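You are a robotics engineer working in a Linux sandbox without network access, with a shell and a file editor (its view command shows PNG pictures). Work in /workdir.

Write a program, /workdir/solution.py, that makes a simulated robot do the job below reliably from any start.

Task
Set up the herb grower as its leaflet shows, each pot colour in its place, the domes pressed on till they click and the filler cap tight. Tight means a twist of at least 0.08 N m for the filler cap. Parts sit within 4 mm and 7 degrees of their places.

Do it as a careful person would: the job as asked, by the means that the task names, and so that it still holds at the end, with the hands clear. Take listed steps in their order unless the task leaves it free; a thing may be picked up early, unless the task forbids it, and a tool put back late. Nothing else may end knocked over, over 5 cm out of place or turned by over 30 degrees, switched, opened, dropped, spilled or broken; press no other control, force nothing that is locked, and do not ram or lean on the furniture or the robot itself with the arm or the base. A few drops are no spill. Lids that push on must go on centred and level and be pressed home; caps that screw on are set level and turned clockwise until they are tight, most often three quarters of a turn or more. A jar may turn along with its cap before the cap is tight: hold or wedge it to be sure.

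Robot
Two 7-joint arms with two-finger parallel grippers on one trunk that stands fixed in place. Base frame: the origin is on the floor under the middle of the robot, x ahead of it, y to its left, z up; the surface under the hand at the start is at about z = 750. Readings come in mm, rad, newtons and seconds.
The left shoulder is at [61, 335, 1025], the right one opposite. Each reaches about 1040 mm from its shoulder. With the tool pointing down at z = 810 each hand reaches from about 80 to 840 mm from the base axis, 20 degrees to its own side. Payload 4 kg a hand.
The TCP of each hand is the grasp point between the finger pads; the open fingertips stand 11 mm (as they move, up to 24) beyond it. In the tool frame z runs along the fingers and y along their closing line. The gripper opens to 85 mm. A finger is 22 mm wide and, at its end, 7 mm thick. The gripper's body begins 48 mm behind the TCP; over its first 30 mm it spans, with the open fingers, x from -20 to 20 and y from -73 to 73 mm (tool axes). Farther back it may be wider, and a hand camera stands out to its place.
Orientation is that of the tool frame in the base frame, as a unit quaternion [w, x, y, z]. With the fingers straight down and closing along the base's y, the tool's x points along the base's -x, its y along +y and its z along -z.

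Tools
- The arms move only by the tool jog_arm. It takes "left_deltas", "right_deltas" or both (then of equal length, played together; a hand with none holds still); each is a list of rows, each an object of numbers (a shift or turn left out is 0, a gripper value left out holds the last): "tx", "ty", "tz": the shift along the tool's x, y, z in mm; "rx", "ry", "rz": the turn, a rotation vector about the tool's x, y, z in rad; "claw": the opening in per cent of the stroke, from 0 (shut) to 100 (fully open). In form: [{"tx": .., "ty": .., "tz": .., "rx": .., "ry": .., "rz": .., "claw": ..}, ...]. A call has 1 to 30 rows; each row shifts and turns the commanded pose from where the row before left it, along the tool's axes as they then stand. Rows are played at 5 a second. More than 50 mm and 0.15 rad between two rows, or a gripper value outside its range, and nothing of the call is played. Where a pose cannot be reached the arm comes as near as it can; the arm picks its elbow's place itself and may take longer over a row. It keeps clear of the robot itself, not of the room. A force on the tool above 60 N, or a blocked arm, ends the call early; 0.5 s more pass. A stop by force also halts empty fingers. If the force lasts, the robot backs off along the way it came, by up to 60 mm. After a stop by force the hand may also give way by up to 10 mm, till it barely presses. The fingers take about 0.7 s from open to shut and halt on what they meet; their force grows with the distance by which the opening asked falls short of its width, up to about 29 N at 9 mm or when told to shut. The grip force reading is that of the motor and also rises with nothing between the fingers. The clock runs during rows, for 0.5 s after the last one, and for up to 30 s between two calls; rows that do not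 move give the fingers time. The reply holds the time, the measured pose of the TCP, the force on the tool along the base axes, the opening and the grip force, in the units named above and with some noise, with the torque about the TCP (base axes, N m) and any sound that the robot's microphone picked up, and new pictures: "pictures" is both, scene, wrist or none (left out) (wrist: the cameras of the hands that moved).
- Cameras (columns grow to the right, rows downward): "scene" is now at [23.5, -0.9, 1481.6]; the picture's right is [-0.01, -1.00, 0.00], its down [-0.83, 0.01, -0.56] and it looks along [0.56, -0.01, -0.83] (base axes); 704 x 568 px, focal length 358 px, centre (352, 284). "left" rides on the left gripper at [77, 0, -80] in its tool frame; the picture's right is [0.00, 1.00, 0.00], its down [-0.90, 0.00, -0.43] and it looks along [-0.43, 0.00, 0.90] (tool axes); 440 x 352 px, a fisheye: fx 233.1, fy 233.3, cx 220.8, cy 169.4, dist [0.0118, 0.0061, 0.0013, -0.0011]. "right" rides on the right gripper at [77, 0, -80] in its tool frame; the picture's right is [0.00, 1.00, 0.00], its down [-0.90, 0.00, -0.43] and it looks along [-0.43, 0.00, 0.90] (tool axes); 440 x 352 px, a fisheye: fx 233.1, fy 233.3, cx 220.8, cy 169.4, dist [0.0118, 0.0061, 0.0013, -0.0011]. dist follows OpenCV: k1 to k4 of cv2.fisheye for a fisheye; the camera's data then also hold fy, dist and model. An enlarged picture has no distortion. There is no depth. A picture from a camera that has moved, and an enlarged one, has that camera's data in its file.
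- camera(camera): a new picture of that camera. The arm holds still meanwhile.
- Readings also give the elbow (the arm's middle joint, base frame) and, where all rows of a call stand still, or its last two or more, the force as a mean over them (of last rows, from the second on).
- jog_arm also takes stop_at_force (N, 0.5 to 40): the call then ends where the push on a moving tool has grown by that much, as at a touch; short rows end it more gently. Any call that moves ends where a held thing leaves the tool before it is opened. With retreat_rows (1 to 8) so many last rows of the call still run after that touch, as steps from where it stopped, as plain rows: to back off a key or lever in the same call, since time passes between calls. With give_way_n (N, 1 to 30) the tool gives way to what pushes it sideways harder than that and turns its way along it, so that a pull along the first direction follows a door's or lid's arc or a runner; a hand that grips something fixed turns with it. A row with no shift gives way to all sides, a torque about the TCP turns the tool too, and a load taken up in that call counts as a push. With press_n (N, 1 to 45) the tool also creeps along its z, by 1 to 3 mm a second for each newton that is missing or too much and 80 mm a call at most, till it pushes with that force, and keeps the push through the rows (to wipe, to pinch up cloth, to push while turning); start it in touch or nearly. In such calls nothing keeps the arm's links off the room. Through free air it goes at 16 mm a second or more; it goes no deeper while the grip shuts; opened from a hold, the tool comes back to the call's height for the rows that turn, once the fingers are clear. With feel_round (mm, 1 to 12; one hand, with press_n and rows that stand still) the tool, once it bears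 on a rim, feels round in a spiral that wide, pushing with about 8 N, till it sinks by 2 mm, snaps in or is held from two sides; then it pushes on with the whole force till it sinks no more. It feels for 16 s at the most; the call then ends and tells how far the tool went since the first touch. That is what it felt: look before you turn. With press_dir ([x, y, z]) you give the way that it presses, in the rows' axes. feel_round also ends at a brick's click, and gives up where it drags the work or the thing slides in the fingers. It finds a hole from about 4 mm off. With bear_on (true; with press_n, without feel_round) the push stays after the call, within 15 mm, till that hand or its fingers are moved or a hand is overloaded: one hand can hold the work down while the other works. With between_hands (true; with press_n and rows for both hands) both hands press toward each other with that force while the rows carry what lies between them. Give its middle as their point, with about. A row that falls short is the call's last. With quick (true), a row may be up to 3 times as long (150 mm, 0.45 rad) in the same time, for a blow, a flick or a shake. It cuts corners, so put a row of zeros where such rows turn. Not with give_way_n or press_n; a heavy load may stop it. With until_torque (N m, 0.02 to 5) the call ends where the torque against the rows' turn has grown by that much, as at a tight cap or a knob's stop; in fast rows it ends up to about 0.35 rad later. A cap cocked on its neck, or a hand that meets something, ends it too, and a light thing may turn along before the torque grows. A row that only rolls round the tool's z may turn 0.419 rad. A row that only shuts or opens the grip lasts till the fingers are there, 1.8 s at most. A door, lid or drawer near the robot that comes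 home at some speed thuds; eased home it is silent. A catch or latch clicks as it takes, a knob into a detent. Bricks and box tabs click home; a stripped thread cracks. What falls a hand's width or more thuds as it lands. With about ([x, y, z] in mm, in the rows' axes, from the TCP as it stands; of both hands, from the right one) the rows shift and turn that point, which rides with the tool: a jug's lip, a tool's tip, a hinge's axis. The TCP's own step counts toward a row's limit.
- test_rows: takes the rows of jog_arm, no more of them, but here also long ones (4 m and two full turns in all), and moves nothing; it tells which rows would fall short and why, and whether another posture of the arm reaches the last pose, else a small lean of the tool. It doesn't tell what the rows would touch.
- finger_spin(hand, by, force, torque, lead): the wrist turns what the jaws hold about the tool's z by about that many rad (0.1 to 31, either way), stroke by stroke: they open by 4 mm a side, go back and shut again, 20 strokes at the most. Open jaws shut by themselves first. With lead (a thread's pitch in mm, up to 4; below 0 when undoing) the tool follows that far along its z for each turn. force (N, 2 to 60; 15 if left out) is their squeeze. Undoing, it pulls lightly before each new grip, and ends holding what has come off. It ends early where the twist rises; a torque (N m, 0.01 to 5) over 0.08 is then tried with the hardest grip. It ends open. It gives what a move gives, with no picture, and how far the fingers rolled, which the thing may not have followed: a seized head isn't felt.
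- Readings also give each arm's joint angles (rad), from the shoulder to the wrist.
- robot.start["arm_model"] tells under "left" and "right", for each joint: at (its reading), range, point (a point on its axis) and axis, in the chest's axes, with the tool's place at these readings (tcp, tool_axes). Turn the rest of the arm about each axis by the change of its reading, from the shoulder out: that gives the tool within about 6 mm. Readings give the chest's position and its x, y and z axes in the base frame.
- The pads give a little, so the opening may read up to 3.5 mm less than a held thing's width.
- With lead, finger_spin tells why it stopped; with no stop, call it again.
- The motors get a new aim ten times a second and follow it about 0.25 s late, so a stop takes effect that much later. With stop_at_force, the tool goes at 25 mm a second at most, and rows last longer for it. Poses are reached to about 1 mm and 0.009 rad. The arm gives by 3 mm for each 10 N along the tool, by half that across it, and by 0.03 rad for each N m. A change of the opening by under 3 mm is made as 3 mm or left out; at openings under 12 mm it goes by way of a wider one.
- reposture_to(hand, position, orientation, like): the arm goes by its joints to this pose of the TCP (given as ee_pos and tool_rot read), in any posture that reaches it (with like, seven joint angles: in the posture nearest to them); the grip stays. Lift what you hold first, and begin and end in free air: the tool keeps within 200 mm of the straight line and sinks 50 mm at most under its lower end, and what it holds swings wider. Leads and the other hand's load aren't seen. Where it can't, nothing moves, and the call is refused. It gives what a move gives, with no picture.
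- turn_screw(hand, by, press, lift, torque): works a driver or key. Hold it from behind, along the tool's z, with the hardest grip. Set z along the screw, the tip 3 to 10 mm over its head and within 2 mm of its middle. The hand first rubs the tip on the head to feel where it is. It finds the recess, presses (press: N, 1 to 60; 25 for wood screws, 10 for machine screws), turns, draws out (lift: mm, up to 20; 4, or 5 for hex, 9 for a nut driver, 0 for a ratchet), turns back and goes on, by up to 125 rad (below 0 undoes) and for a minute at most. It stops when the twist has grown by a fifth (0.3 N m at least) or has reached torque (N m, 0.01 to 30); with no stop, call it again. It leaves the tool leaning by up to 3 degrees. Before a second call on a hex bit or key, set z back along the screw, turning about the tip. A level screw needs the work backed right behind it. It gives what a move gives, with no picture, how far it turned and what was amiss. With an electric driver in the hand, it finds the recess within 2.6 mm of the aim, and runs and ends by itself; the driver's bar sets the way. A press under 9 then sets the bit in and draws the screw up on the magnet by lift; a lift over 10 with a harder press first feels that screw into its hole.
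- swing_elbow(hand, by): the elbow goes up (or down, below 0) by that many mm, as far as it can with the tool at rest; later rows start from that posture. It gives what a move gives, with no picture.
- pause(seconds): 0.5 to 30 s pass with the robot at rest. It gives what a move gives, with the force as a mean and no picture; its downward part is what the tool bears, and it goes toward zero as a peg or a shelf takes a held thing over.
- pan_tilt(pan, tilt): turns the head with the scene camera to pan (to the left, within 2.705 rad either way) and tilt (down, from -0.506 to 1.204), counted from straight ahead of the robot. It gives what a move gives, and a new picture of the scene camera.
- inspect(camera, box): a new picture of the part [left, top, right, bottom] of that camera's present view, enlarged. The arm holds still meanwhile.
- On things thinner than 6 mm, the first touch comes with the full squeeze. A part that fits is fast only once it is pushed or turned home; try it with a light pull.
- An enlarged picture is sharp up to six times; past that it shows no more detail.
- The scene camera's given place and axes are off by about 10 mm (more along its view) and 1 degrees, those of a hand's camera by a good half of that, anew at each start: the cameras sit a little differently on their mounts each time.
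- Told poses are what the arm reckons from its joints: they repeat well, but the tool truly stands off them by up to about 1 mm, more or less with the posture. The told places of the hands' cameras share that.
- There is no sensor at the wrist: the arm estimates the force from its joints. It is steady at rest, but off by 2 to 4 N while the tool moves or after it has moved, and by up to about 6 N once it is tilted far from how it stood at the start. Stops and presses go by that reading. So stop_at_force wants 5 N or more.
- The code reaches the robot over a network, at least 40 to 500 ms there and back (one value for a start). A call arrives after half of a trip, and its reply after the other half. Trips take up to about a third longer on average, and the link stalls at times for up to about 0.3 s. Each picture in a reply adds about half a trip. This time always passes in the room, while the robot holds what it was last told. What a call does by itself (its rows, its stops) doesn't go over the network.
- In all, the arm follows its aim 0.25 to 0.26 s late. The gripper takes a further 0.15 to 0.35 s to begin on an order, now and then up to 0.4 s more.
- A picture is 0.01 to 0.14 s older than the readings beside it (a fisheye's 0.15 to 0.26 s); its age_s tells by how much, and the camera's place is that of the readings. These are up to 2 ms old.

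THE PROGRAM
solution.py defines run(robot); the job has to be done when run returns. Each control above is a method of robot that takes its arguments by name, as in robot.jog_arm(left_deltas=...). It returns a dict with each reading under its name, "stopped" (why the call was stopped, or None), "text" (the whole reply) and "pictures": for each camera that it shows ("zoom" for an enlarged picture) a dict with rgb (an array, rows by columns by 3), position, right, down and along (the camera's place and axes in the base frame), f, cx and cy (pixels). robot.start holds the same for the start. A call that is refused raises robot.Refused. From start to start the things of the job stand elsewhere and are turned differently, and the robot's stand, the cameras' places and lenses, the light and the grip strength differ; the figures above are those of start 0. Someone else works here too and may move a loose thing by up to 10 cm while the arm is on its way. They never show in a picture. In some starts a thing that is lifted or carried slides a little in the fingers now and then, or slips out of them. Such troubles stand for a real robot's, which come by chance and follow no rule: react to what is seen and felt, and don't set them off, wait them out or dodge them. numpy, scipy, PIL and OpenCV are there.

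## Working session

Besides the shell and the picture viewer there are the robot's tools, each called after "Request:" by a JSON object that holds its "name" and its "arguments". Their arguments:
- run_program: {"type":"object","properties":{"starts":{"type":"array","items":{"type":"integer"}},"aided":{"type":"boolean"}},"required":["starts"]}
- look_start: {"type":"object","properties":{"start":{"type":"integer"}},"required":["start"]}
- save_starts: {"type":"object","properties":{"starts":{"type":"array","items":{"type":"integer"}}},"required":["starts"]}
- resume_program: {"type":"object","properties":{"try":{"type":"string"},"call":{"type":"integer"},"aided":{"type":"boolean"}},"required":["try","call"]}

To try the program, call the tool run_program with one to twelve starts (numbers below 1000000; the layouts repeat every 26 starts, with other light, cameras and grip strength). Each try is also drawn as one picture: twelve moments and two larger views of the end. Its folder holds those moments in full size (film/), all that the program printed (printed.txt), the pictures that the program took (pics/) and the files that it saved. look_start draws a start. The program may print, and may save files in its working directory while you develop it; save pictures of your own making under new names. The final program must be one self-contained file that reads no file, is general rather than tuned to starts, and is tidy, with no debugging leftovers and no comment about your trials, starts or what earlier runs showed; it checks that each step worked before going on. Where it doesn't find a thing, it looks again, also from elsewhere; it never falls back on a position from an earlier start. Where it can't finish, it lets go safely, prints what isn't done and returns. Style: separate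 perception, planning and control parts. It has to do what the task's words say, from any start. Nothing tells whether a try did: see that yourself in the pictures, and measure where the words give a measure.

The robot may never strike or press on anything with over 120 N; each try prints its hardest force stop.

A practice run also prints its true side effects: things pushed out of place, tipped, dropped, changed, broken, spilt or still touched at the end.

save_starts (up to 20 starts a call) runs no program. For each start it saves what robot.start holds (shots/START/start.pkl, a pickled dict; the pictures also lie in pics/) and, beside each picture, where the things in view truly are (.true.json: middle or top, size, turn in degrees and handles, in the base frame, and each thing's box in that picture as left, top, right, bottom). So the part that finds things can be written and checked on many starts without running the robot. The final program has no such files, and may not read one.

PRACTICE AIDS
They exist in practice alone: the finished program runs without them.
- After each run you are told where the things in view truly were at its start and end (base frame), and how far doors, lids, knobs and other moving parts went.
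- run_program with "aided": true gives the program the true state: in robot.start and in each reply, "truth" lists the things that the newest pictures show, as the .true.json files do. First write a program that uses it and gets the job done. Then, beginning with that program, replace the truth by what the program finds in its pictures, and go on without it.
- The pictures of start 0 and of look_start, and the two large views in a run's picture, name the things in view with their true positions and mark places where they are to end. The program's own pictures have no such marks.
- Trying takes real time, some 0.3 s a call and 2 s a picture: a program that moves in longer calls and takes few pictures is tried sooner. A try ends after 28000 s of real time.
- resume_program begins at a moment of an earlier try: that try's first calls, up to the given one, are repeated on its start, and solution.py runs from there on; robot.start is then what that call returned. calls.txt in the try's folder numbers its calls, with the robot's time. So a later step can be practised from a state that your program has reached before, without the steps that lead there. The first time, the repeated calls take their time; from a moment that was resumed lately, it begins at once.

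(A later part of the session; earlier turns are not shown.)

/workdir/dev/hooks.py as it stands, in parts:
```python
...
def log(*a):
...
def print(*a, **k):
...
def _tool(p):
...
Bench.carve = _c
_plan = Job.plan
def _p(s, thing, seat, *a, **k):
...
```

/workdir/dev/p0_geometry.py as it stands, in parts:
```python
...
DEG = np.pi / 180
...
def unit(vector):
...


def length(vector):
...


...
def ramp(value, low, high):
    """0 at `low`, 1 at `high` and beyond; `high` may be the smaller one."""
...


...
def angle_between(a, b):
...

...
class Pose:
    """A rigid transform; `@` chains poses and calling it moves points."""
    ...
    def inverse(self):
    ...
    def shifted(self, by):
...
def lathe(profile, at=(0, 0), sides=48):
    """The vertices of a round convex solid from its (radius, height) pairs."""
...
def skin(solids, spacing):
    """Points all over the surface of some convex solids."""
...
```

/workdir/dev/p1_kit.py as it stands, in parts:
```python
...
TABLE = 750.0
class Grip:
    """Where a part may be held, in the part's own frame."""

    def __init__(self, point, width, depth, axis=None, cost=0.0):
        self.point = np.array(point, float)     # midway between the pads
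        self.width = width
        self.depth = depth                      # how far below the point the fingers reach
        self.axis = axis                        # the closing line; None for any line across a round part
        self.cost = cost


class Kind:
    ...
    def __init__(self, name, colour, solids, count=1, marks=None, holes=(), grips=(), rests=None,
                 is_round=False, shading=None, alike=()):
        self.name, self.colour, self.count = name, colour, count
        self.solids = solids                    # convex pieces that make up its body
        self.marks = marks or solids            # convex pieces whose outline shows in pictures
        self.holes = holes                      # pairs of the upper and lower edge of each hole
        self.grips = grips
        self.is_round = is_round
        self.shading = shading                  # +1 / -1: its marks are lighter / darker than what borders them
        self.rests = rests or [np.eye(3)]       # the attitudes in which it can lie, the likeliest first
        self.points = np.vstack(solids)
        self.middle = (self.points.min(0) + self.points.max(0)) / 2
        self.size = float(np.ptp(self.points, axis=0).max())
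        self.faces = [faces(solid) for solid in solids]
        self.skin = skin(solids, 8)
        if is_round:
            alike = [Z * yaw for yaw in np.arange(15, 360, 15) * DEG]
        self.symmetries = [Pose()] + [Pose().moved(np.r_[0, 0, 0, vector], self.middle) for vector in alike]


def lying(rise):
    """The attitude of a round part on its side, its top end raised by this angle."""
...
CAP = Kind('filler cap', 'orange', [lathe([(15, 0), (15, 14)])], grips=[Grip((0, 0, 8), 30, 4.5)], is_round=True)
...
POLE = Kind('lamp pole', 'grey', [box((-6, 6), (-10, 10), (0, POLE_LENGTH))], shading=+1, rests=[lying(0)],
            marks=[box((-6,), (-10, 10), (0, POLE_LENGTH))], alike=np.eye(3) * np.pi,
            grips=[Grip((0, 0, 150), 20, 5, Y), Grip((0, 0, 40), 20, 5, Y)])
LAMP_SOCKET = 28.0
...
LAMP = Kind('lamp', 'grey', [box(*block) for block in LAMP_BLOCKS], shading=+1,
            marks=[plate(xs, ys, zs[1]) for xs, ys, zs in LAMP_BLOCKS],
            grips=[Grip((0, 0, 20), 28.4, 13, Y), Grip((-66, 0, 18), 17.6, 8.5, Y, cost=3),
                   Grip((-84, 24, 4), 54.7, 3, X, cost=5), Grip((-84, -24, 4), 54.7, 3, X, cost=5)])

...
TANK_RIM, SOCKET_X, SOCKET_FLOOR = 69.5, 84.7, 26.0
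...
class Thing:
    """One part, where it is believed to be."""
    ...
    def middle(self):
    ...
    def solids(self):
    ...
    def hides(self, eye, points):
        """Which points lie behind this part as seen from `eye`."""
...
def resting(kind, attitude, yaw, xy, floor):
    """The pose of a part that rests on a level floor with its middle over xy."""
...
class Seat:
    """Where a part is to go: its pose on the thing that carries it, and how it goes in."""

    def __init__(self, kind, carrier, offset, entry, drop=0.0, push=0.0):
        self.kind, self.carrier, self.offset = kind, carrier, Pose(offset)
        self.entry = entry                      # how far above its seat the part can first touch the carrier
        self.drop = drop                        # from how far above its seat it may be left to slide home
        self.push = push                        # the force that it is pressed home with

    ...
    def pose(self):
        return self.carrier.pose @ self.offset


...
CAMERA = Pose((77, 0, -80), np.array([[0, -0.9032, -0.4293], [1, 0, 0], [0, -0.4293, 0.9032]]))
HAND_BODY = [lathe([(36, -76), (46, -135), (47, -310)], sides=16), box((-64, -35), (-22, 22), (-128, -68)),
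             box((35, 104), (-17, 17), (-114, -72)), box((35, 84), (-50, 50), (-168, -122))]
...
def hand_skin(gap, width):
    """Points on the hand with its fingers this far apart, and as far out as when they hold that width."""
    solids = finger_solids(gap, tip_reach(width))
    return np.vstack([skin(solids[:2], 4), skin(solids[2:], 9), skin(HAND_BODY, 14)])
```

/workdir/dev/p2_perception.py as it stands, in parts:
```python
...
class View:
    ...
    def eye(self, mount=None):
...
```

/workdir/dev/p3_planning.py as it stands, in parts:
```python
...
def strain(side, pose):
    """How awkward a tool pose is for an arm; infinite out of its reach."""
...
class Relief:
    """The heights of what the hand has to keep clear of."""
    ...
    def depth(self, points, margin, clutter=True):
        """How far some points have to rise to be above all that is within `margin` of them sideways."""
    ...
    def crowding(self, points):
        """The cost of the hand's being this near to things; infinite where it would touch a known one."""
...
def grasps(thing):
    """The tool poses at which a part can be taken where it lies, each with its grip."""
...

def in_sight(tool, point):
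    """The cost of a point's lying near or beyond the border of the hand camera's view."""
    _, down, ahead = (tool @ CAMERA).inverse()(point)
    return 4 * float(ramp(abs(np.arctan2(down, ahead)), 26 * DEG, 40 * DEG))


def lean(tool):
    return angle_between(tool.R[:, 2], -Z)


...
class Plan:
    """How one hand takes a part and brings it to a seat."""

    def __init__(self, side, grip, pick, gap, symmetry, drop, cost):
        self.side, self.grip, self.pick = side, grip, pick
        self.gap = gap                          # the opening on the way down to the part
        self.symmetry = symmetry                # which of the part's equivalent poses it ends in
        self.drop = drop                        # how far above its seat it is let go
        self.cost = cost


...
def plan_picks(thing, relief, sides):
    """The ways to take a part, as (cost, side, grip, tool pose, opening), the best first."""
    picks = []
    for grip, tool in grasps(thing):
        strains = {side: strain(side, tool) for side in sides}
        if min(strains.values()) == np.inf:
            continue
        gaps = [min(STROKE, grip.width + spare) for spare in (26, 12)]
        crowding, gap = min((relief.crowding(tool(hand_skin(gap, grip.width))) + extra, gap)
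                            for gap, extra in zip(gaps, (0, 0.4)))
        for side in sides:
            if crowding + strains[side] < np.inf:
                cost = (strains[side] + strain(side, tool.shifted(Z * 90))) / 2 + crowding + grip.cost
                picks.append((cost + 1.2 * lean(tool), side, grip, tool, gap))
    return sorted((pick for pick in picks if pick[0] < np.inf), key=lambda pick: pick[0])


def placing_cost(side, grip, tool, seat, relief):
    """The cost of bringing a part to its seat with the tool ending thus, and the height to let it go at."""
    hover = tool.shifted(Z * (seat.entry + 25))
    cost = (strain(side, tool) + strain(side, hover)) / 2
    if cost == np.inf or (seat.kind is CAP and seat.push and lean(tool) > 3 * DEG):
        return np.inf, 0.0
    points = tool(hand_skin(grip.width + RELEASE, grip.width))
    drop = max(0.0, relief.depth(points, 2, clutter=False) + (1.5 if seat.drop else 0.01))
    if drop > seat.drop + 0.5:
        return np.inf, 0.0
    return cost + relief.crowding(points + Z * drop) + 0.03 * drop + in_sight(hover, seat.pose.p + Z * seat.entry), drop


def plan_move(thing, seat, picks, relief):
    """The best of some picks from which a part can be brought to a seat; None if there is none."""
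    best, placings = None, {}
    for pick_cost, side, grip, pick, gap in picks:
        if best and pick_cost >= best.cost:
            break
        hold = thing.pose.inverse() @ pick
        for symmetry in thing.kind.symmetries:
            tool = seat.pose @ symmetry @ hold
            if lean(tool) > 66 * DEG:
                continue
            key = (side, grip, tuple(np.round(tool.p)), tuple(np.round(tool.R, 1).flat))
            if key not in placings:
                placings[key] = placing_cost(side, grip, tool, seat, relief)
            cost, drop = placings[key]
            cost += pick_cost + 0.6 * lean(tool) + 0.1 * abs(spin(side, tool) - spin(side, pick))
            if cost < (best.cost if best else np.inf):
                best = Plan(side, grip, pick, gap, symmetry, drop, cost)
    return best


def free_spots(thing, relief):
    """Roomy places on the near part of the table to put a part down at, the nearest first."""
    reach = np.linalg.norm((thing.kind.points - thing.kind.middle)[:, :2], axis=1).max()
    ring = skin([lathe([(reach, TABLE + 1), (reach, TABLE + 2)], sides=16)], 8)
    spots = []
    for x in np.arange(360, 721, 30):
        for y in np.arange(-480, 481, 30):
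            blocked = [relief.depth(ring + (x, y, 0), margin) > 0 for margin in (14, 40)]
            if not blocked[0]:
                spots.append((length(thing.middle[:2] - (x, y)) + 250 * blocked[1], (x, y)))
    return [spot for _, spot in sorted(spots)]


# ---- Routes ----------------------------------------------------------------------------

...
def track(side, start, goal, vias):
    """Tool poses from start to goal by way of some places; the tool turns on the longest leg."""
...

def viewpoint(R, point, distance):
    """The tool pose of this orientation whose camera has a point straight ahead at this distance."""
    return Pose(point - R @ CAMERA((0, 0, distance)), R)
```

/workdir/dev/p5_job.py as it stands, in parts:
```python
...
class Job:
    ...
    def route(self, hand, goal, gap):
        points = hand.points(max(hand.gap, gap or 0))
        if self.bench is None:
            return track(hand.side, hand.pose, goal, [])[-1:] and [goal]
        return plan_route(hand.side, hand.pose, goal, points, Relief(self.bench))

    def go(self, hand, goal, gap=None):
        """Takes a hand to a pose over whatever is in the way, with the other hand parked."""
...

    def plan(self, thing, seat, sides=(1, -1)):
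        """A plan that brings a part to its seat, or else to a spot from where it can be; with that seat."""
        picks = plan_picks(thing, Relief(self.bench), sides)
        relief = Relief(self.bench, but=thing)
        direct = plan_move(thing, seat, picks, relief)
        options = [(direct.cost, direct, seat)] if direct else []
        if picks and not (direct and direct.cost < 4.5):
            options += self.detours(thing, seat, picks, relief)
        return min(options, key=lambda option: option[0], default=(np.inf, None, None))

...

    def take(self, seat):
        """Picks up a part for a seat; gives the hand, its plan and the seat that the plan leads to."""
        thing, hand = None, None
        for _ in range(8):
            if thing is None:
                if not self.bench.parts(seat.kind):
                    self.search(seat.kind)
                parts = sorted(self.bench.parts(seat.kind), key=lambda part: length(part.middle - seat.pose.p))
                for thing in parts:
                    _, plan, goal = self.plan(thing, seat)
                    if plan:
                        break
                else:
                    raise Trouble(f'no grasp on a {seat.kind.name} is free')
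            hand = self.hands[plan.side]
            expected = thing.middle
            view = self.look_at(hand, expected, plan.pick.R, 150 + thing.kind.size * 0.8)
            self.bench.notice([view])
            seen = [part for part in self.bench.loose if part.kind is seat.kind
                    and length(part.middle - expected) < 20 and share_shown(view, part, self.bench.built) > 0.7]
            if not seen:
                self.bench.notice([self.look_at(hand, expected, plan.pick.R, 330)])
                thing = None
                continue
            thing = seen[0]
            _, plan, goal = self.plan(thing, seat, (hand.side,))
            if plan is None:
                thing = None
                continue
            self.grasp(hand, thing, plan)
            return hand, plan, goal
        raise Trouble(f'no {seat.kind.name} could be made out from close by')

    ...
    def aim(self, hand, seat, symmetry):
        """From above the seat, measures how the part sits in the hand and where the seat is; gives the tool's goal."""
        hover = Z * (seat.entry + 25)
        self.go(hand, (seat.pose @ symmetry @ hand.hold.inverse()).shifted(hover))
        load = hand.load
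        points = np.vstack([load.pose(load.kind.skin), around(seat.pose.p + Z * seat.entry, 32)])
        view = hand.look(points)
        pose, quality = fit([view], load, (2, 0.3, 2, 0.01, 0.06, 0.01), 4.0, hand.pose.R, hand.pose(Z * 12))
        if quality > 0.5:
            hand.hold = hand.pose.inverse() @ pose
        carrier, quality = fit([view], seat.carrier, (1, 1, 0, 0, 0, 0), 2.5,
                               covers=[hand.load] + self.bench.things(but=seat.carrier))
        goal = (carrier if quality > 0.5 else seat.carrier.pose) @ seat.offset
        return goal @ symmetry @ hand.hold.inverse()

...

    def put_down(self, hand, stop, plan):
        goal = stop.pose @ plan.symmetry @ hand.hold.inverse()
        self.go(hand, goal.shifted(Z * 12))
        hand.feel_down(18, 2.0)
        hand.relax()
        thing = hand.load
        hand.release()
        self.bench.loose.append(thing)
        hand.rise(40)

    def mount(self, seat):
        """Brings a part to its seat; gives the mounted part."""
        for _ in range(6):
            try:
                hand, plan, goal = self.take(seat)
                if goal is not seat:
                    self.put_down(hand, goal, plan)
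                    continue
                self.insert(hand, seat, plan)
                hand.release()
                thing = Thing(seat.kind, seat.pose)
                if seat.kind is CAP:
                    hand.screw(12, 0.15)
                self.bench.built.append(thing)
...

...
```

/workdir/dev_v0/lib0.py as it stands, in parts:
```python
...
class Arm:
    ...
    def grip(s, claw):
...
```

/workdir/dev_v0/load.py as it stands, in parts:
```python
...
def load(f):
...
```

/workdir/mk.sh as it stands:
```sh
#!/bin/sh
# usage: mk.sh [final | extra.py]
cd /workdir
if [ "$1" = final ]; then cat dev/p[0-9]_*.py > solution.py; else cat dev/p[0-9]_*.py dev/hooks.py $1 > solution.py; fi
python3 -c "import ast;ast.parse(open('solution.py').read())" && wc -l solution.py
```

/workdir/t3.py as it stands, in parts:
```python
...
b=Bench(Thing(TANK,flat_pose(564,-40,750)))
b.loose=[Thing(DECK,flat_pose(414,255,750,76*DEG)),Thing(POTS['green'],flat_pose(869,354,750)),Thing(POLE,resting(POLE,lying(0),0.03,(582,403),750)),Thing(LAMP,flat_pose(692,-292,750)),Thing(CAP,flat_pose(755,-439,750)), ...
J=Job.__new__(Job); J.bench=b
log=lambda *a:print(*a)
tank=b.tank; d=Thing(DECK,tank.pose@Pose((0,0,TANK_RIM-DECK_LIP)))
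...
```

```bash
cd /workdir && python3 - <<'EOF'
s=open('dev/p3_planning.py').read()
s=s.replace('''    """The cost of a point's lying near or beyond the border of the hand camera's view."""
    _, down, ahead = (tool @ CAMERA).inverse()(point)
    return 4 * float(ramp(abs(np.arctan2(down, ahead)), 26 * DEG, 40 * DEG))''','''    """The cost of a point's lying behind the fingers or beyond the border of the hand camera's view."""
    _, down, ahead = (tool @ CAMERA).inverse()(point)
    below = np.arctan2(down, ahead)
    return float(6 * ramp(below, 18 * DEG, 28 * DEG) + 4 * ramp(-below, 26 * DEG, 40 * DEG))''')
open('dev/p3_planning.py','w').write(s)
EOF
./mk.sh; cat >> t3.py <<'EOF'
b.loose[3].pose=resting(LAMP,np.eye(3),-88*DEG,(811,-292),750); R=Relief(b)
for g,t in grasps(b.loose[3]):
    if g.cost==5 and abs(np.degrees(lean(t))-25)<1: print(_tool(t),strain(-1,t),R.depth(t(hand_skin(80,g.width)),2,False))
print(len(plan_picks(b.loose[3],R,(1,-1))))
EOF
python3 t3.py | tail -19
```

```text
1598 solution.py
  plan plug [ 448.  -516.   761.2] 0.3s cost 2.7 side -1 pick [ 463.6 -491.6  777.4] yaw 57 tilt -35 gap 50 drop 16.6 -> seat [535.8 -94.3 843.2] yaw 105 tilt 52
  plan filler cap [ 755. -439.  757.] 3.5s cost 2.0 side -1 pick [ 752.7 -439.   778.6] yaw 0 tilt 10 gap 56 drop 0.0 -> STOP [ 687.7 -450.   778.6] yaw 0 tilt 10
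  plan lamp pole [582. 403. 756.] 0.4s cost 6.6 side 1 pick [518.9 401.1 777.6] yaw -178 tilt -35 gap 46 drop 0.0 -> seat [627.1 -40.  934.1] yaw 0 tilt 55
  plan lamp [ 641.4 -292.   765.9] 0.3s cost 2.2 side -1 pick [ 688.5 -292.   782.7] yaw 0 tilt 15 gap 54 drop 0.0 -> seat [645.2 -40.  970.7] yaw 0 tilt 15
  plan lamp [ 811.  -292.   765.9] 0.1s NONE
  plan lamp [ 788.  -354.   765.9] 0.1s NONE
  plan lamp [ 825.  -318.   765.9] 0.1s cost 2.8 side -1 pick [ 868.5 -313.4  783. ] yaw 6 tilt 30 gap 54 drop 0.0 -> seat [641.9 -40.  971. ] yaw 0 tilt 30
  plan lamp [ 656.  -243.   765.9] 0.1s cost 2.7 side -1 pick [ 610.1 -232.4  782.7] yaw -13 tilt -15 gap 54 drop 0.0 -> seat [645.2 -40.  970.7] yaw 180 tilt -15
  plan lamp [ 732.  -331.   765.9] 0.1s cost 3.0 side -1 pick [ 732.  -378.1  782.7] yaw -90 tilt 15 gap 54 drop 0.0 -> seat [645.2 -40.  970.7] yaw 0 tilt 15
0.08072304725646973 31
[ 829.6 -257.9  774.2] yaw -178 tilt -25 0.6679088027836706 9.225652354172894
[ 838.  -257.6  774.2] yaw -178 tilt 25 inf 14.202398241704714
[ 838.  -257.6  774.2] yaw 2 tilt -25 inf 14.783498351598155
[ 829.6 -257.9  774.2] yaw 2 tilt 25 0.0425161082410195 9.225652354172894
[ 781.7 -259.6  774.2] yaw -178 tilt -25 0.25466921122059893 15.23546510373751
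[ 790.  -259.3  774.2] yaw -178 tilt 25 inf 9.516965571434639
[ 790.  -259.3  774.2] yaw 2 tilt -25 inf 9.516965571434639
[ 781.7 -259.6  774.2] yaw 2 tilt 25 0.05949005413838047 15.23546510373751
0
```

```bash
cd /workdir && python3 - <<'EOF'
def sub(f,*pairs):
    s=open(f).read()
    for a,b in zip(pairs[::2],pairs[1::2]):
        assert s.count(a)==1,(f,a,s.count(a))
        s=s.replace(a,b)
    open(f,'w').write(s)
open('dev/sub.py','w').write('''def sub(f,*pairs):
    f='/workdir/dev/'+f
    s=open(f).read()
    for a,b in zip(pairs[::2],pairs[1::2]):
        assert s.count(a)==1,(f,a,s.count(a))
        s=s.replace(a,b)
    open(f,'w').write(s)
def between(f,a,b,new):
    f='/workdir/dev/'+f
    s=open(f).read()
    assert s.count(a)==1,(f,a,s.count(a))
    i=s.index(a); j=s.index(b,i+1) if b else len(s)
    open(f,'w').write(s[:i]+new+s[j:])
''')
exec(open('dev/sub.py').read())
sub('p1_kit.py','axis=None, cost=0.0):','axis=None, firm=True):','        self.cost = cost\n','        self.firm = firm                        # whether the part can be pushed home by it\n',
 'Grip((0, 0, 40), 20, 5, Y)])','Grip((0, 0, 40), 20, 5, Y),\n                   Grip((0, 0, 95), 20, 5, Y, firm=False)])',
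 '''Y, cost=3),
                   Grip((-84, 24, 4), 54.7, 3, X, cost=5), Grip((-84, -24, 4), 54.7, 3, X, cost=5)])''','''Y, firm=False),
                   Grip((-84, 30, 4), 54.7, 3, X, firm=False), Grip((-84, -30, 4), 54.7, 3, X, firm=False)])''',
 'self.kind, self.carrier, self.offset = kind, carrier, Pose(offset)','self.kind, self.carrier, self.offset = kind, carrier, offset',
 'def __init__(self, kind, carrier, offset, entry, drop','def __init__(self, kind, carrier, offset, entry=0.0, drop',
 '''        return self.carrier.pose @ self.offset
''','''        return self.carrier.pose @ self.offset if self.carrier else self.offset
''')
sub('p3_planning.py',' / 2 + crowding + grip.cost',' / 2 + crowding',
 "picks.append((cost + 1.2 * lean(tool), side, grip, tool, gap))","off_middle = abs(tool.R[:, 0] @ (thing.pose(grip.point) - thing.middle))\n                picks.append((cost + 1.2 * lean(tool) + off_middle / 60, side, grip, tool, gap))",
 "    if cost == np.inf or (seat.kind is CAP and seat.push and lean(tool) > 3 * DEG):","    if cost == np.inf or seat.push and (not grip.firm or seat.kind is CAP and lean(tool) > 3 * DEG):")
between('p3_planning.py','def free_spots(','# ---- Routes','''def free_spots(thing, relief, middle_y):
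    """Roomy poses on the near part of the table to put a part down in, the handiest first."""
    kind, spots = thing.kind, []
    for yaw in [0.0] if kind.is_round else np.arange(0, 360, 30) * DEG:
        for x in np.arange(380, 701, 40):
            for y in np.arange(-400, 401, 40) + middle_y:
                pose = resting(kind, kind.rests[0], yaw, (x, y), TABLE)
                points = pose(kind.skin) * (1, 1, 0) + Z * (TABLE + 1)
                if points[:, 0].min() > 340 and abs(points[:, 1] - middle_y).max() < 440 and relief.depth(points, 14) < 0:
                    spots.append((length(thing.middle[:2] - (x, y)) + 250 * (relief.depth(points, 40) > 0), pose))
    return [pose for _, pose in sorted(spots, key=lambda spot: spot[0])]


def plan_detour(thing, seat, picks, relief, middle_y):
    """The best way to put a part down where a second grasp can bring it to its seat: its total cost, and its plan."""
    best, tried = (np.inf, None), []
    for pose in free_spots(thing, relief, middle_y):
        if any(length(pose.p - other.p) < 110 and np.allclose(pose.R, other.R) for other in tried):
            continue
        tried.append(pose)
        first = plan_move(thing, Seat(thing.kind, None, pose), picks, relief)
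        moved = Thing(thing.kind, pose)
        second = first and plan_move(moved, seat, plan_picks(moved, relief, (1, -1)), relief)
        if second and first.cost / 2 + second.cost + 1 < best[0]:
            best = (first.cost / 2 + second.cost + 1, first)
        if best[0] < 3 + len(tried) * (0.7 if thing.kind.is_round else 0.1) or len(tried) > 70:
            break
    return best


def plan_part(thing, seat, bench, sides=(1, -1)):
    """A plan that brings a part to its seat, or else to a spot from where it can be; None if there is none."""
    picks = plan_picks(thing, Relief(bench), sides)
    relief = Relief(bench, but=thing)
    direct = plan_move(thing, seat, picks, relief)
    if not picks or direct and direct.cost < 4.5:
        return direct
    cost, detour = plan_detour(thing, seat, picks, relief, bench.tank.middle[1])
    return direct if direct and direct.cost < cost else detour


''')
sub('p3_planning.py','''def __init__(self, side, grip, pick, gap, symmetry, drop, cost):
        self.side, self.grip, self.pick = side, grip, pick''','''def __init__(self, side, grip, pick, gap, seat, symmetry, drop, cost):
        self.side, self.grip, self.pick, self.seat = side, grip, pick, seat''','Plan(side, grip, pick, gap, symmetry','Plan(side, grip, pick, gap, seat, symmetry')
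between('p5_job.py','    def plan(self','    def take(','')
sub('p5_job.py','_, plan, goal = self.plan(thing, seat)','plan = plan_part(thing, seat, self.bench)','_, plan, goal = self.plan(thing, seat, (hand.side,))','plan = plan_part(thing, seat, self.bench, (hand.side,))',
 'return hand, plan, goal','return hand, plan','hand, plan, goal = self.take(seat)','hand, plan = self.take(seat)','''if goal is not seat:
                    self.put_down(hand, goal, plan)''','''if plan.seat is not seat:
                    self.put_down(hand, plan)''','''def put_down(self, hand, stop, plan):
        goal = stop.pose''','''def put_down(self, hand, plan):
        goal = plan.seat.pose''','''            return track(hand.side, hand.pose, goal, [])[-1:] and [goal]''','            return [goal]')
s=open('dev/p5_job.py').read()
import re
s=re.sub(r'Seat\((\w+(?:\[colour\])?), (\w+), (\(.*?\)), ',r'Seat(\1, \2, Pose(\3), ',s)
open('dev/p5_job.py','w').write(s)
between('hooks.py','_plan = Job.plan','_jinit','''_plan = plan_part
def plan_part(thing, seat, *a, **k):
    t0 = _time.process_time(); p = _plan(thing, seat, *a, **k)
    log('  plan', thing.kind.name, thing.middle.round(1), '%.1fs' % (_time.process_time() - t0), 'NONE' if p is None else 'cost %.1f side %d pick %s gap %.0f drop %.1f -> %s %s' % (p.cost, p.side, _tool(p.pick), p.gap, p.drop, 'seat' if p.seat is seat else 'STOP', _tool(p.seat.pose @ p.symmetry @ thing.pose.inverse() @ p.pick)))
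    return p
''')
s=open('t3.py').read()
s=re.sub(r'Seat\((\w+(?:\[\'green\'\])?), (\w+), (\(.*?\)), ',r'Seat(\1, \2, Pose(\3), ',s)
s=s.replace("J=Job.__new__(Job); J.bench=b","J=Job.__new__(Job); J.plan=lambda t,s:plan_part(t,s,b)")
s=s[:s.index('b.loose[3].pose=resting(LAMP,np.eye(3),-88')]
s+='''
b.built.remove(pole); s=Seat(POLE, tank, Pose((SOCKET_X, 0, SOCKET_FLOOR)), TANK_RIM - SOCKET_FLOOR, push=15)
for x,y,a in ((443,470,-4),(690,446,2),(500,455,19),(500,250,90),(500,250,60),(500,250,120),(600,250,60),(600,250,0)):
    b.loose[2].pose=resting(POLE,lying(0),a*DEG,(x,y),750); b.loose[0].pose.p[:]=0; J.plan(b.loose[2],s)
'''
open('t3.py','w').write(s)
EOF
grep -n "Seat(" dev/p5_job.py; ./mk.sh; python3 t3.py | tail -19
```

```text
230:        deck = self.mount(Seat(DECK, tank, Pose((0, 0, TANK_RIM - DECK_LIP)), DECK_LIP))
231:        pots = [self.mount(Seat(POTS[colour], deck, Pose((*place, DECK_TOP - POT_SHOULDER)), POT_SHOULDER, drop=14))
234:            self.mount(Seat(PLUG, pot, Pose((0, 0, POT_FLOOR)), POT_TOP - POT_FLOOR, drop=22))
236:            self.mount(Seat(DOME, pot, Pose((0, 0, POT_STEP)), 16, push=28))
237:        self.mount(Seat(CAP, deck, Pose((*CAP_PLACE, DECK_TOP + 4)), NECK_TOP - DECK_TOP - 4, push=6))
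238:        self.mount(Seat(FLOAT, deck, Pose((*FLOAT_PLACE, DECK_TOP - FLOAT_COLLAR)), FLOAT_COLLAR, drop=14))
239:        pole = self.mount(Seat(POLE, tank, Pose((SOCKET_X, 0, SOCKET_FLOOR)), TANK_RIM - SOCKET_FLOOR, push=15))
240:        self.mount(Seat(LAMP, pole, Pose((0, 0, POLE_LENGTH - LAMP_SOCKET)), LAMP_SOCKET - 2, push=15))
1599 solution.py
  plan plug [ 448.  -516.   761.2] 0.3s cost 3.0 side -1 pick [ 463.6 -491.6  777.4] yaw 57 tilt -35 gap 50 drop 16.6 -> seat [539.4 -12.8 843.2] yaw 120 tilt 52
  plan plug [ 448.  -516.   761.2] 0.3s cost 3.0 side -1 pick [ 463.6 -491.6  777.4] yaw 57 tilt -35 gap 50 drop 16.6 -> seat [535.8 -94.3 843.2] yaw 105 tilt 52
  plan filler cap [ 755. -439.  757.] 2.6s cost 1.1 side -1 pick [ 752.7 -439.   778.6] yaw 0 tilt 10 gap 56 drop 0.0 -> STOP [ 697.7 -440.   778.6] yaw 0 tilt 10
  plan lamp pole [582. 403. 756.] 3.9s cost 1.7 side 1 pick [577.2 402.9 778. ] yaw 2 tilt 20 gap 46 drop 0.0 -> STOP [617.6 284.2 778. ] yaw -60 tilt 20
  plan lamp [ 641.4 -292.   765.9] 0.3s cost 3.0 side -1 pick [ 688.5 -292.   782.7] yaw 0 tilt 15 gap 54 drop 0.0 -> seat [645.2 -40.  970.7] yaw 0 tilt 15
  plan lamp [ 811.  -292.   765.9] 2.7s cost 1.9 side -1 pick [ 777.3 -259.8  773.6] yaw 2 tilt 15 gap 81 drop 0.0 -> STOP [ 654.8 -291.5  773.6] yaw 60 tilt 15
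  plan lamp [ 788.  -354.   765.9] 4.0s cost 3.2 side -1 pick [ 818.2 -384.9  773.6] yaw 5 tilt 15 gap 81 drop 0.0 -> STOP [ 666.6 -387.4  773.6] yaw -90 tilt 15
  plan lamp [ 825.  -318.   765.9] 0.1s cost 3.5 side -1 pick [ 868.5 -313.4  783. ] yaw 6 tilt 30 gap 54 drop 0.0 -> seat [641.9 -40.  971. ] yaw 0 tilt 30
  plan lamp [ 656.  -243.   765.9] 0.2s cost 3.5 side -1 pick [ 610.1 -232.4  782.7] yaw -13 tilt -15 gap 54 drop 0.0 -> seat [645.2 -40.  970.7] yaw 180 tilt -15
  plan lamp [ 732.  -331.   765.9] 0.2s cost 3.9 side -1 pick [ 732.  -378.1  782.7] yaw -90 tilt 15 gap 54 drop 0.0 -> seat [645.2 -40.  970.7] yaw 0 tilt 15
0.07944869995117188 31
  plan lamp pole [443. 470. 756.] 0.1s cost 4.4 side 1 pick [506.9 465.5 777.1] yaw -4 tilt -40 gap 46 drop 0.0 -> seat [627.6 -40.  935.1] yaw 0 tilt 50
  plan lamp pole [690. 446. 756.] 3.2s cost 4.6 side 1 pick [625.  443.7 776.4] yaw -178 tilt -45 gap 46 drop 0.0 -> seat [628.3 -40.  936. ] yaw 0 tilt 45
  plan lamp pole [500. 455. 756.] 3.9s cost 1.7 side 1 pick [505.7 456.9 778. ] yaw 19 tilt -25 gap 46 drop 0.0 -> STOP [503.  285.2 778. ] yaw 60 tilt -25
  plan lamp pole [500. 250. 756.] 0.2s cost 3.5 side 1 pick [500.  315.  776.4] yaw 90 tilt -45 gap 46 drop 0.0 -> seat [628.3 -40.  936. ] yaw -0 tilt 45
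  plan lamp pole [500. 250. 756.] 0.3s cost 3.5 side 1 pick [532.5 306.3 776.4] yaw 60 tilt -45 gap 46 drop 0.0 -> seat [628.3 -40.  936. ] yaw -0 tilt 45
  plan lamp pole [500. 250. 756.] 0.2s cost 4.1 side 1 pick [467.5 306.3 776.4] yaw 120 tilt -45 gap 46 drop 0.0 -> seat [628.3 -40.  936. ] yaw -0 tilt 45
  plan lamp pole [600. 250. 756.] 4.3s cost 1.7 side 1 pick [602.4 254.2 778. ] yaw -120 tilt 20 gap 46 drop 0.0 -> STOP [580.  244.8 778. ] yaw -90 tilt 20
  plan lamp pole [600. 250. 756.] 0.2s cost 4.5 side -1 pick [535.  250.  776.4] yaw 180 tilt -45 gap 46 drop 0.0 -> seat [628.3 -40.  936. ] yaw 0 tilt 45
```

```bash
cd /workdir && python3 - <<'EOF'
exec(open('dev/sub.py').read())
sub('p1_kit.py','''    return np.vstack([skin(solids[:2], 4), skin(solids[2:], 9), skin(HAND_BODY, 14)])''',
'''    body = [solid + 7 * np.sign(solid - solid.mean(0)) for solid in HAND_BODY]
    return np.vstack([skin(solids[:2], 4), skin(solids[2:], 9), skin(body, 14)])''',
'''    """Points on the hand with its fingers this far apart, and as far out as when they hold that width."""''',
'''    """Points on the hand, its body padded, its fingers this far apart and as far out as when they hold that width."""''',
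'''        self.faces =''','''        self.height = float(np.ptp(self.points[:, 2]))
        self.faces =''')
between('p3_planning.py','def in_sight(','def lean(','''def sight_cost(tool, kind, tip):
    """The cost of a held part's tip being hard to see: behind the fingers, out of the picture, or seen end on."""
    eye = tool @ CAMERA
    _, down, ahead = eye.inverse()(tip)
    below = np.arctan2(down, ahead)
    return float(6 * ramp(below, 18 * DEG, 28 * DEG) + 4 * ramp(-below, 26 * DEG, 40 * DEG)
                 + (kind.height / 70) ** 2 * ramp(angle_between(eye.p - tip, Z), 20 * DEG, 8 * DEG))


''')
sub('p3_planning.py','''    return cost + relief.crowding(points + Z * drop) + 0.03 * drop + in_sight(hover, seat.pose.p + Z * seat.entry), drop''',
'''    if seat.carrier:
        cost += sight_cost(tool, seat.kind, seat.pose.p)
    return cost + relief.crowding(points + Z * drop) + 0.03 * drop, drop''')
EOF
./mk.sh; python3 t3.py | tail -27
```

```text
1605 solution.py
(array([-1.51,  0.26, -1.22,  1.63,  0.2 ,  1.25,  0.28]), array([306.26, 190.  , 359.8 ])) (array([-1.51,  0.26, -1.22,  1.63,  0.2 ,  1.25,  0.28]), array([306.26, 190.  , 359.8 ]))
(array([ 0.3 ,  0.78, -0.5 ,  1.81,  0.56,  0.7 , -1.12]), array([ 369.4, -270.2,   57.9]))
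1732 [629, 1749, 505, 202, 163, 163, 163, 74, 58, 92, 98]
  plan pot deck [414.  255.  765.5] 0.1s cost 1.9 side 1 pick [409.2 235.6 788.8] yaw 76 tilt 0 gap 34 drop 0.0 -> seat [544.  -40.  850.3] yaw -0 tilt 0
  plan green pot [869.  354.  775.5] 0.8s cost 2.7 side 1 pick [863.3 352.5 809.4] yaw -165 tilt -30 gap 70 drop 6.5 -> seat [592.3  36.5 843.4] yaw 165 tilt -30
  plan plug [ 448.  -516.   761.2] 0.3s cost 3.5 side -1 pick [ 463.6 -491.6  777.4] yaw 57 tilt -35 gap 50 drop 16.6 -> seat [602.3  20.7 843.2] yaw 105 tilt 52
  plan plug [ 448.  -516.   761.2] 0.2s cost 3.5 side -1 pick [ 463.6 -491.6  777.4] yaw 57 tilt -35 gap 50 drop 16.6 -> seat [602.3 -54.3 843.2] yaw 105 tilt 52
  plan plug [ 448.  -516.   761.2] 0.3s cost 3.3 side -1 pick [ 462.5 -493.4  777.8] yaw -123 tilt 25 gap 50 drop 16.2 -> seat [ 598.5 -130.3  841.2] yaw -90 tilt -62
  plan plug [ 448.  -516.   761.2] 0.2s cost 3.4 side -1 pick [ 463.1 -492.5  777.7] yaw 57 tilt -30 gap 50 drop 20.7 -> seat [535.9 -14.6 842.2] yaw 105 tilt 57
  plan plug [ 448.  -516.   761.2] 0.3s cost 3.2 side -1 pick [ 462.5 -493.4  777.8] yaw -123 tilt 25 gap 50 drop 16.2 -> seat [536.  -94.8 841.2] yaw -75 tilt -62
  plan filler cap [ 755. -439.  757.] 2.2s cost 1.1 side -1 pick [ 752.7 -439.   778.6] yaw 0 tilt 10 gap 56 drop 0.0 -> STOP [ 697.7 -440.   778.6] yaw 0 tilt 10
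  plan lamp pole [582. 403. 756.] 2.6s cost 1.0 side 1 pick [582.  403.  775.6] yaw 2 tilt 0 gap 46 drop 0.0 -> STOP [620.  280.  775.6] yaw -90 tilt -0
  plan lamp [ 641.4 -292.   765.9] 0.3s cost 3.0 side -1 pick [ 688.5 -292.   782.7] yaw 0 tilt 15 gap 54 drop 0.0 -> seat [645.2 -40.  970.7] yaw 0 tilt 15
  plan lamp [ 811.  -292.   765.9] 2.5s cost 1.9 side -1 pick [ 777.3 -259.8  773.6] yaw 2 tilt 15 gap 81 drop 0.0 -> STOP [ 654.8 -291.5  773.6] yaw 60 tilt 15
  plan lamp [ 788.  -354.   765.9] 3.4s cost 2.8 side -1 pick [ 818.2 -384.9  773.6] yaw 5 tilt 15 gap 81 drop 0.0 -> STOP [ 666.6 -387.4  773.6] yaw -90 tilt 15
  plan lamp [ 825.  -318.   765.9] 0.1s cost 3.7 side -1 pick [ 868.5 -313.4  783. ] yaw 6 tilt 30 gap 54 drop 0.0 -> seat [641.9 -40.  971. ] yaw 0 tilt 30
  plan lamp [ 656.  -243.   765.9] 0.2s cost 3.5 side -1 pick [ 610.1 -232.4  782.7] yaw -13 tilt -15 gap 54 drop 0.0 -> seat [645.2 -40.  970.7] yaw 180 tilt -15
  plan lamp [ 732.  -331.   765.9] 0.2s cost 3.9 side -1 pick [ 732.  -378.1  782.7] yaw -90 tilt 15 gap 54 drop 0.0 -> seat [645.2 -40.  970.7] yaw 0 tilt 15
0.0831453800201416 31
  plan lamp pole [443. 470. 756.] 2.8s cost 0.9 side 1 pick [443.  470.  775.6] yaw -4 tilt 0 gap 46 drop 0.0 -> STOP [460.  280.  775.6] yaw -90 tilt -0
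  plan lamp pole [690. 446. 756.] 2.4s cost 0.9 side 1 pick [690.  446.  775.6] yaw 2 tilt 0 gap 46 drop 0.0 -> STOP [700.  280.  775.6] yaw -60 tilt -0
  plan lamp pole [500. 455. 756.] 2.9s cost 1.0 side 1 pick [500.  455.  775.6] yaw 19 tilt 0 gap 46 drop 0.0 -> STOP [500.  280.  775.6] yaw -90 tilt -0
  plan lamp pole [500. 250. 756.] 0.2s cost 3.6 side 1 pick [500.  316.6 774.4] yaw -90 tilt 55 gap 46 drop 0.0 -> seat [630.3 -40.  937.6] yaw 180 tilt -35
  plan lamp pole [500. 250. 756.] 0.2s cost 3.7 side 1 pick [533.3 307.7 774.4] yaw -120 tilt 55 gap 46 drop 0.0 -> seat [630.3 -40.  937.6] yaw 180 tilt -35
  plan lamp pole [500. 250. 756.] 3.1s cost 0.9 side 1 pick [500.  250.  775.6] yaw -60 tilt 0 gap 46 drop 0.0 -> STOP [500.  240.  775.6] yaw -90 tilt -0
  plan lamp pole [600. 250. 756.] 3.0s cost 1.0 side 1 pick [600.  250.  775.6] yaw -120 tilt 0 gap 46 drop 0.0 -> STOP [580.  240.  775.6] yaw -90 tilt -0
  plan lamp pole [600. 250. 756.] 2.8s cost 1.0 side 1 pick [600.  250.  775.6] yaw 0 tilt 0 gap 46 drop 0.0 -> STOP [580.  240.  775.6] yaw -90 tilt -0
```

```bash
cd /workdir && python3 - <<'EOF'
exec(open('dev/sub.py').read())
sub('p3_planning.py','(kind.height / 70) ** 2','(kind.height / 110) ** 4',
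 'def plan_part(thing, seat, bench, sides=(1, -1)):','def plan_part(thing, seat, bench, put_down_before, sides=(1, -1)):',
 'direct and direct.cost < 4.5:','direct and (direct.cost < 4.5 or put_down_before):',
 '''def viewpoint(''','''def hover_pose(goal, load, seat):
    """A tool pose over a seat, drawn back from the camera's side until the seat shows past the held part."""
    mouth = seat.pose.p + lathe([(20, seat.entry)], sides=12)
    back = -unit(goal.R[:, 0] * (1, 1, 0))
    for shift in (0, 15, 30, 45):
        by = Z * (seat.entry + 25) + back * shift
        if Thing(load.kind, load.pose.shifted(by)).hides((goal.shifted(by) @ CAMERA).p, mouth).mean() < 0.45:
            return goal.shifted(by)
    return goal.shifted(Z * (seat.entry + 25))


def viewpoint(''')
sub('p5_job.py','def take(self, seat):','def take(self, seat, put_down_before):','plan_part(thing, seat, self.bench)','plan_part(thing, seat, self.bench, put_down_before)',
 'self.bench, (hand.side,))','self.bench, put_down_before, (hand.side,))','self.take(seat)','self.take(seat, put_down_before)',
 '''        for _ in range(6):
''','''        put_down_before = False
        for _ in range(6):
''','''                    self.put_down(hand, plan)
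''','''                    self.put_down(hand, plan)
                    put_down_before = True
''','''        hover = Z * (seat.entry + 25)
        self.go(hand, (seat.pose @ symmetry @ hand.hold.inverse()).shifted(hover))
''','''        seated = Thing(seat.kind, seat.pose @ symmetry)
        self.go(hand, hover_pose(seated.pose @ hand.hold.inverse(), seated, seat))
''')
sub('../t3.py','plan_part(t,s,b)','plan_part(t,s,b,False)')
EOF
./mk.sh; python3 t3.py | tail -3
```

```text
1618 solution.py
  plan lamp pole [500. 250. 756.] 3.0s cost 0.9 side 1 pick [500.  250.  775.6] yaw -60 tilt 0 gap 46 drop 0.0 -> STOP [500.  240.  775.6] yaw -90 tilt -0
  plan lamp pole [600. 250. 756.] 2.6s cost 1.0 side 1 pick [600.  250.  775.6] yaw -120 tilt 0 gap 46 drop 0.0 -> STOP [580.  240.  775.6] yaw -90 tilt -0
  plan lamp pole [600. 250. 756.] 2.4s cost 1.0 side 1 pick [600.  250.  775.6] yaw 0 tilt 0 gap 46 drop 0.0 -> STOP [580.  240.  775.6] yaw -90 tilt -0
```

Request:
{"name": "run_program", "arguments": {"starts": [0,2], "aided": true}}

```text
start 0: the program ran to its end; ended at 601 s after 359 calls; force stops 0; side effects: none; picture: runs/009_start0/film.png
truly, at the start (base frame, mm): pot deck middle [414.0, 255.0, 765.0], turned -14.0 degrees; green net pot middle [599.0, 135.0, 776.0], turned -18.0 degrees; seedling plug middle [547.0, -246.0, 777.0], turned 148.0 degrees; purple net pot middle [682.0, 129.0, 776.0], turned -7.0 degrees; seedling plug middle [403.0, -474.0, 777.0], turned -170.0 degrees; yellow net pot middle [854.0, 265.0, 776.0], turned -109.0 degrees; seedling plug middle [592.0, -415.0, 777.0], turned 96.0 degrees; yellow net pot middle [585.0, 465.0, 776.0], turned -14.0 degrees; seedling plug middle [449.0, -86.0,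 777.0], turned 153.0 degrees; green net pot middle [869.0, 354.0, 776.0], turned 63.0 degrees; seedling plug middle [378.0, -119.0, 777.0], turned 121.0 degrees; level float middle [822.0, -299.0, 790.0], turned 27.0 degrees; lamp pole middle [582.0, 403.0, 756.0], turned -88.0 degrees; grow lamp middle [642.0, -292.0, 766.0], turned -90.0 degrees; grow dome middle [715.0, -57.0, 768.0], turned -101.0 degrees; grow dome middle [437.0, -24.0, 768.0], turned -133.0 degrees
truly, at the end (base frame, mm): pot deck middle [566.0, -40.0, 827.0], turned -90.0 degrees; green net pot middle [599.0, 135.0, 776.0], turned -18.0 degrees; seedling plug middle [547.0, -246.0, 777.0], turned 148.0 degrees; purple net pot middle [682.0, 129.0, 776.0], turned -7.0 degrees; seedling plug middle [403.0, -474.0, 777.0], turned -170.0 degrees; yellow net pot middle [854.0, 265.0, 776.0], turned -109.0 degrees; seedling plug middle [592.0, -415.0, 777.0], turned 96.0 degrees; yellow net pot middle [585.0, 465.0, 776.0], turned -14.0 degrees; seedling plug middle [449.0, -86.0, 777.0], turned 153.0 degrees; green net pot middle [869.0, 354.0, 776.0], turned 63.0 degrees; seedling plug middle [378.0, -119.0, 777.0], turned 121.0 degrees; level float middle [822.0, -299.0, 790.0], turned 27.0 degrees; lamp pole middle [582.0, 403.0, 756.0], turned -88.0 degrees; grow lamp middle [642.0, -292.0, 766.0], turned -90.0 degrees; grow dome middle [715.0, -57.0, 768.0], turned -101.0 degrees; grow dome middle [437.0, -24.0, 768.0], turned -133.0 degrees
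126 Trouble: the left arm does not reach [ 627.  -40. 1037.].
217 Trouble: no pot deck is in sight.
308 Trouble: no pot deck is in sight.
406 Trouble: no pot deck is in sight.
504 Trouble: no pot deck is in sight.
601 Trouble: no pot deck is in sight.
Traceback (most recent call last):
  File "solution.py", line 1616, in run
    try: (globals().get('experiment') or _run)(_Robot(robot))
         ~~~~~~~~~~~~~~~~~~~~~~~~~~~~~~~~~~~~~^^^^^^^^^^^^^^^
  File "solution.py", line 1506, in run
    Job(robot).build()
    ~~~~~~~~~~~~~~~~^^
  File "solution.py", line 1490, in build
    deck = self.mount(Seat(DECK, tank, Pose((0, 0, TANK_RIM - DECK_LIP)), DECK_LIP))
  File "solution.py", line 1485, in mount
    raise Trouble(f'the {seat.kind.name} could not be mounted')
<run_path>.Trouble: the pot deck could not be mounted

start 2: the program ran to its end; ended at 515 s after 358 calls; force stops 0; side effects: none; picture: runs/009_start2/film.png
truly, at the start (base frame, mm): pot deck middle [410.0, 188.0, 765.0], turned -94.0 degrees; green net pot middle [882.0, 347.0, 776.0], turned -122.0 degrees; seedling plug middle [395.0, -414.0, 777.0], turned 109.0 degrees; purple net pot middle [543.0, 178.0, 776.0], turned 162.0 degrees; seedling plug middle [659.0, -457.0, 777.0], turned -155.0 degrees; yellow net pot middle [725.0, -115.0, 776.0], turned 160.0 degrees; seedling plug middle [862.0, -359.0, 777.0], turned -136.0 degrees; yellow net pot middle [682.0, 185.0, 776.0], turned -46.0 degrees; seedling plug middle [350.0, -500.0, 777.0], turned -35.0 degrees; green net pot middle [757.0, 316.0, 776.0], turned 119.0 degrees; seedling plug middle [699.0, -206.0, 777.0], turned -94.0 degrees; level float middle [581.0, -397.0, 790.0], turned -45.0 degrees; lamp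 pole middle [505.0, 374.0, 756.0], turned -106.0 degrees; grow lamp middle [690.0, -331.0, 766.0], turned -92.0 degrees; grow dome middle [375.0, -61.0, 768.0], turned -67.0 degrees; grow dome middle [358.0, -194.0, 768.0], turned 180.0 degrees
truly, at the end (base frame, mm): pot deck middle [564.0, -90.0, 827.0], turned -90.0 degrees; green net pot middle [882.0, 347.0, 776.0], turned -122.0 degrees; seedling plug middle [395.0, -414.0, 777.0], turned 109.0 degrees; purple net pot middle [543.0, 178.0, 776.0], turned 162.0 degrees; seedling plug middle [659.0, -457.0, 777.0], turned -155.0 degrees; yellow net pot middle [725.0, -115.0, 776.0], turned 160.0 degrees; seedling plug middle [862.0, -359.0, 777.0], turned -136.0 degrees; yellow net pot middle [682.0, 185.0, 776.0], turned -46.0 degrees; seedling plug middle [350.0, -500.0, 777.0], turned -35.0 degrees; green net pot middle [757.0, 316.0, 776.0], turned 119.0 degrees; seedling plug middle [699.0, -206.0, 777.0], turned -94.0 degrees; level float middle [581.0, -397.0, 790.0], turned -45.0 degrees; lamp pole middle [505.0, 374.0, 756.0], turned -106.0 degrees; grow lamp middle [690.0, -331.0, 766.0], turned -92.0 degrees; grow dome middle [375.0, -61.0, 768.0], turned -67.0 degrees; grow dome middle [358.0, -194.0, 768.0], turned 180.0 degrees
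111 Trouble: the left arm does not reach [ 626.  -90. 1038.].
182 Trouble: no pot deck is in sight.
269 Trouble: no pot deck is in sight.
348 Trouble: no pot deck is in sight.
431 Trouble: no pot deck is in sight.
515 Trouble: no pot deck is in sight.
Traceback (most recent call last):
  File "solution.py", line 1616, in run
    try: (globals().get('experiment') or _run)(_Robot(robot))
         ~~~~~~~~~~~~~~~~~~~~~~~~~~~~~~~~~~~~~^^^^^^^^^^^^^^^
  File "solution.py", line 1506, in run
    Job(robot).build()
    ~~~~~~~~~~~~~~~~^^
  File "solution.py", line 1490, in build
    deck = self.mount(Seat(DECK, tank, Pose((0, 0, TANK_RIM - DECK_LIP)), DECK_LIP))
  File "solution.py", line 1485, in mount
    raise Trouble(f'the {seat.kind.name} could not be mounted')
<run_path>.Trouble: the pot deck could not be mounted
```

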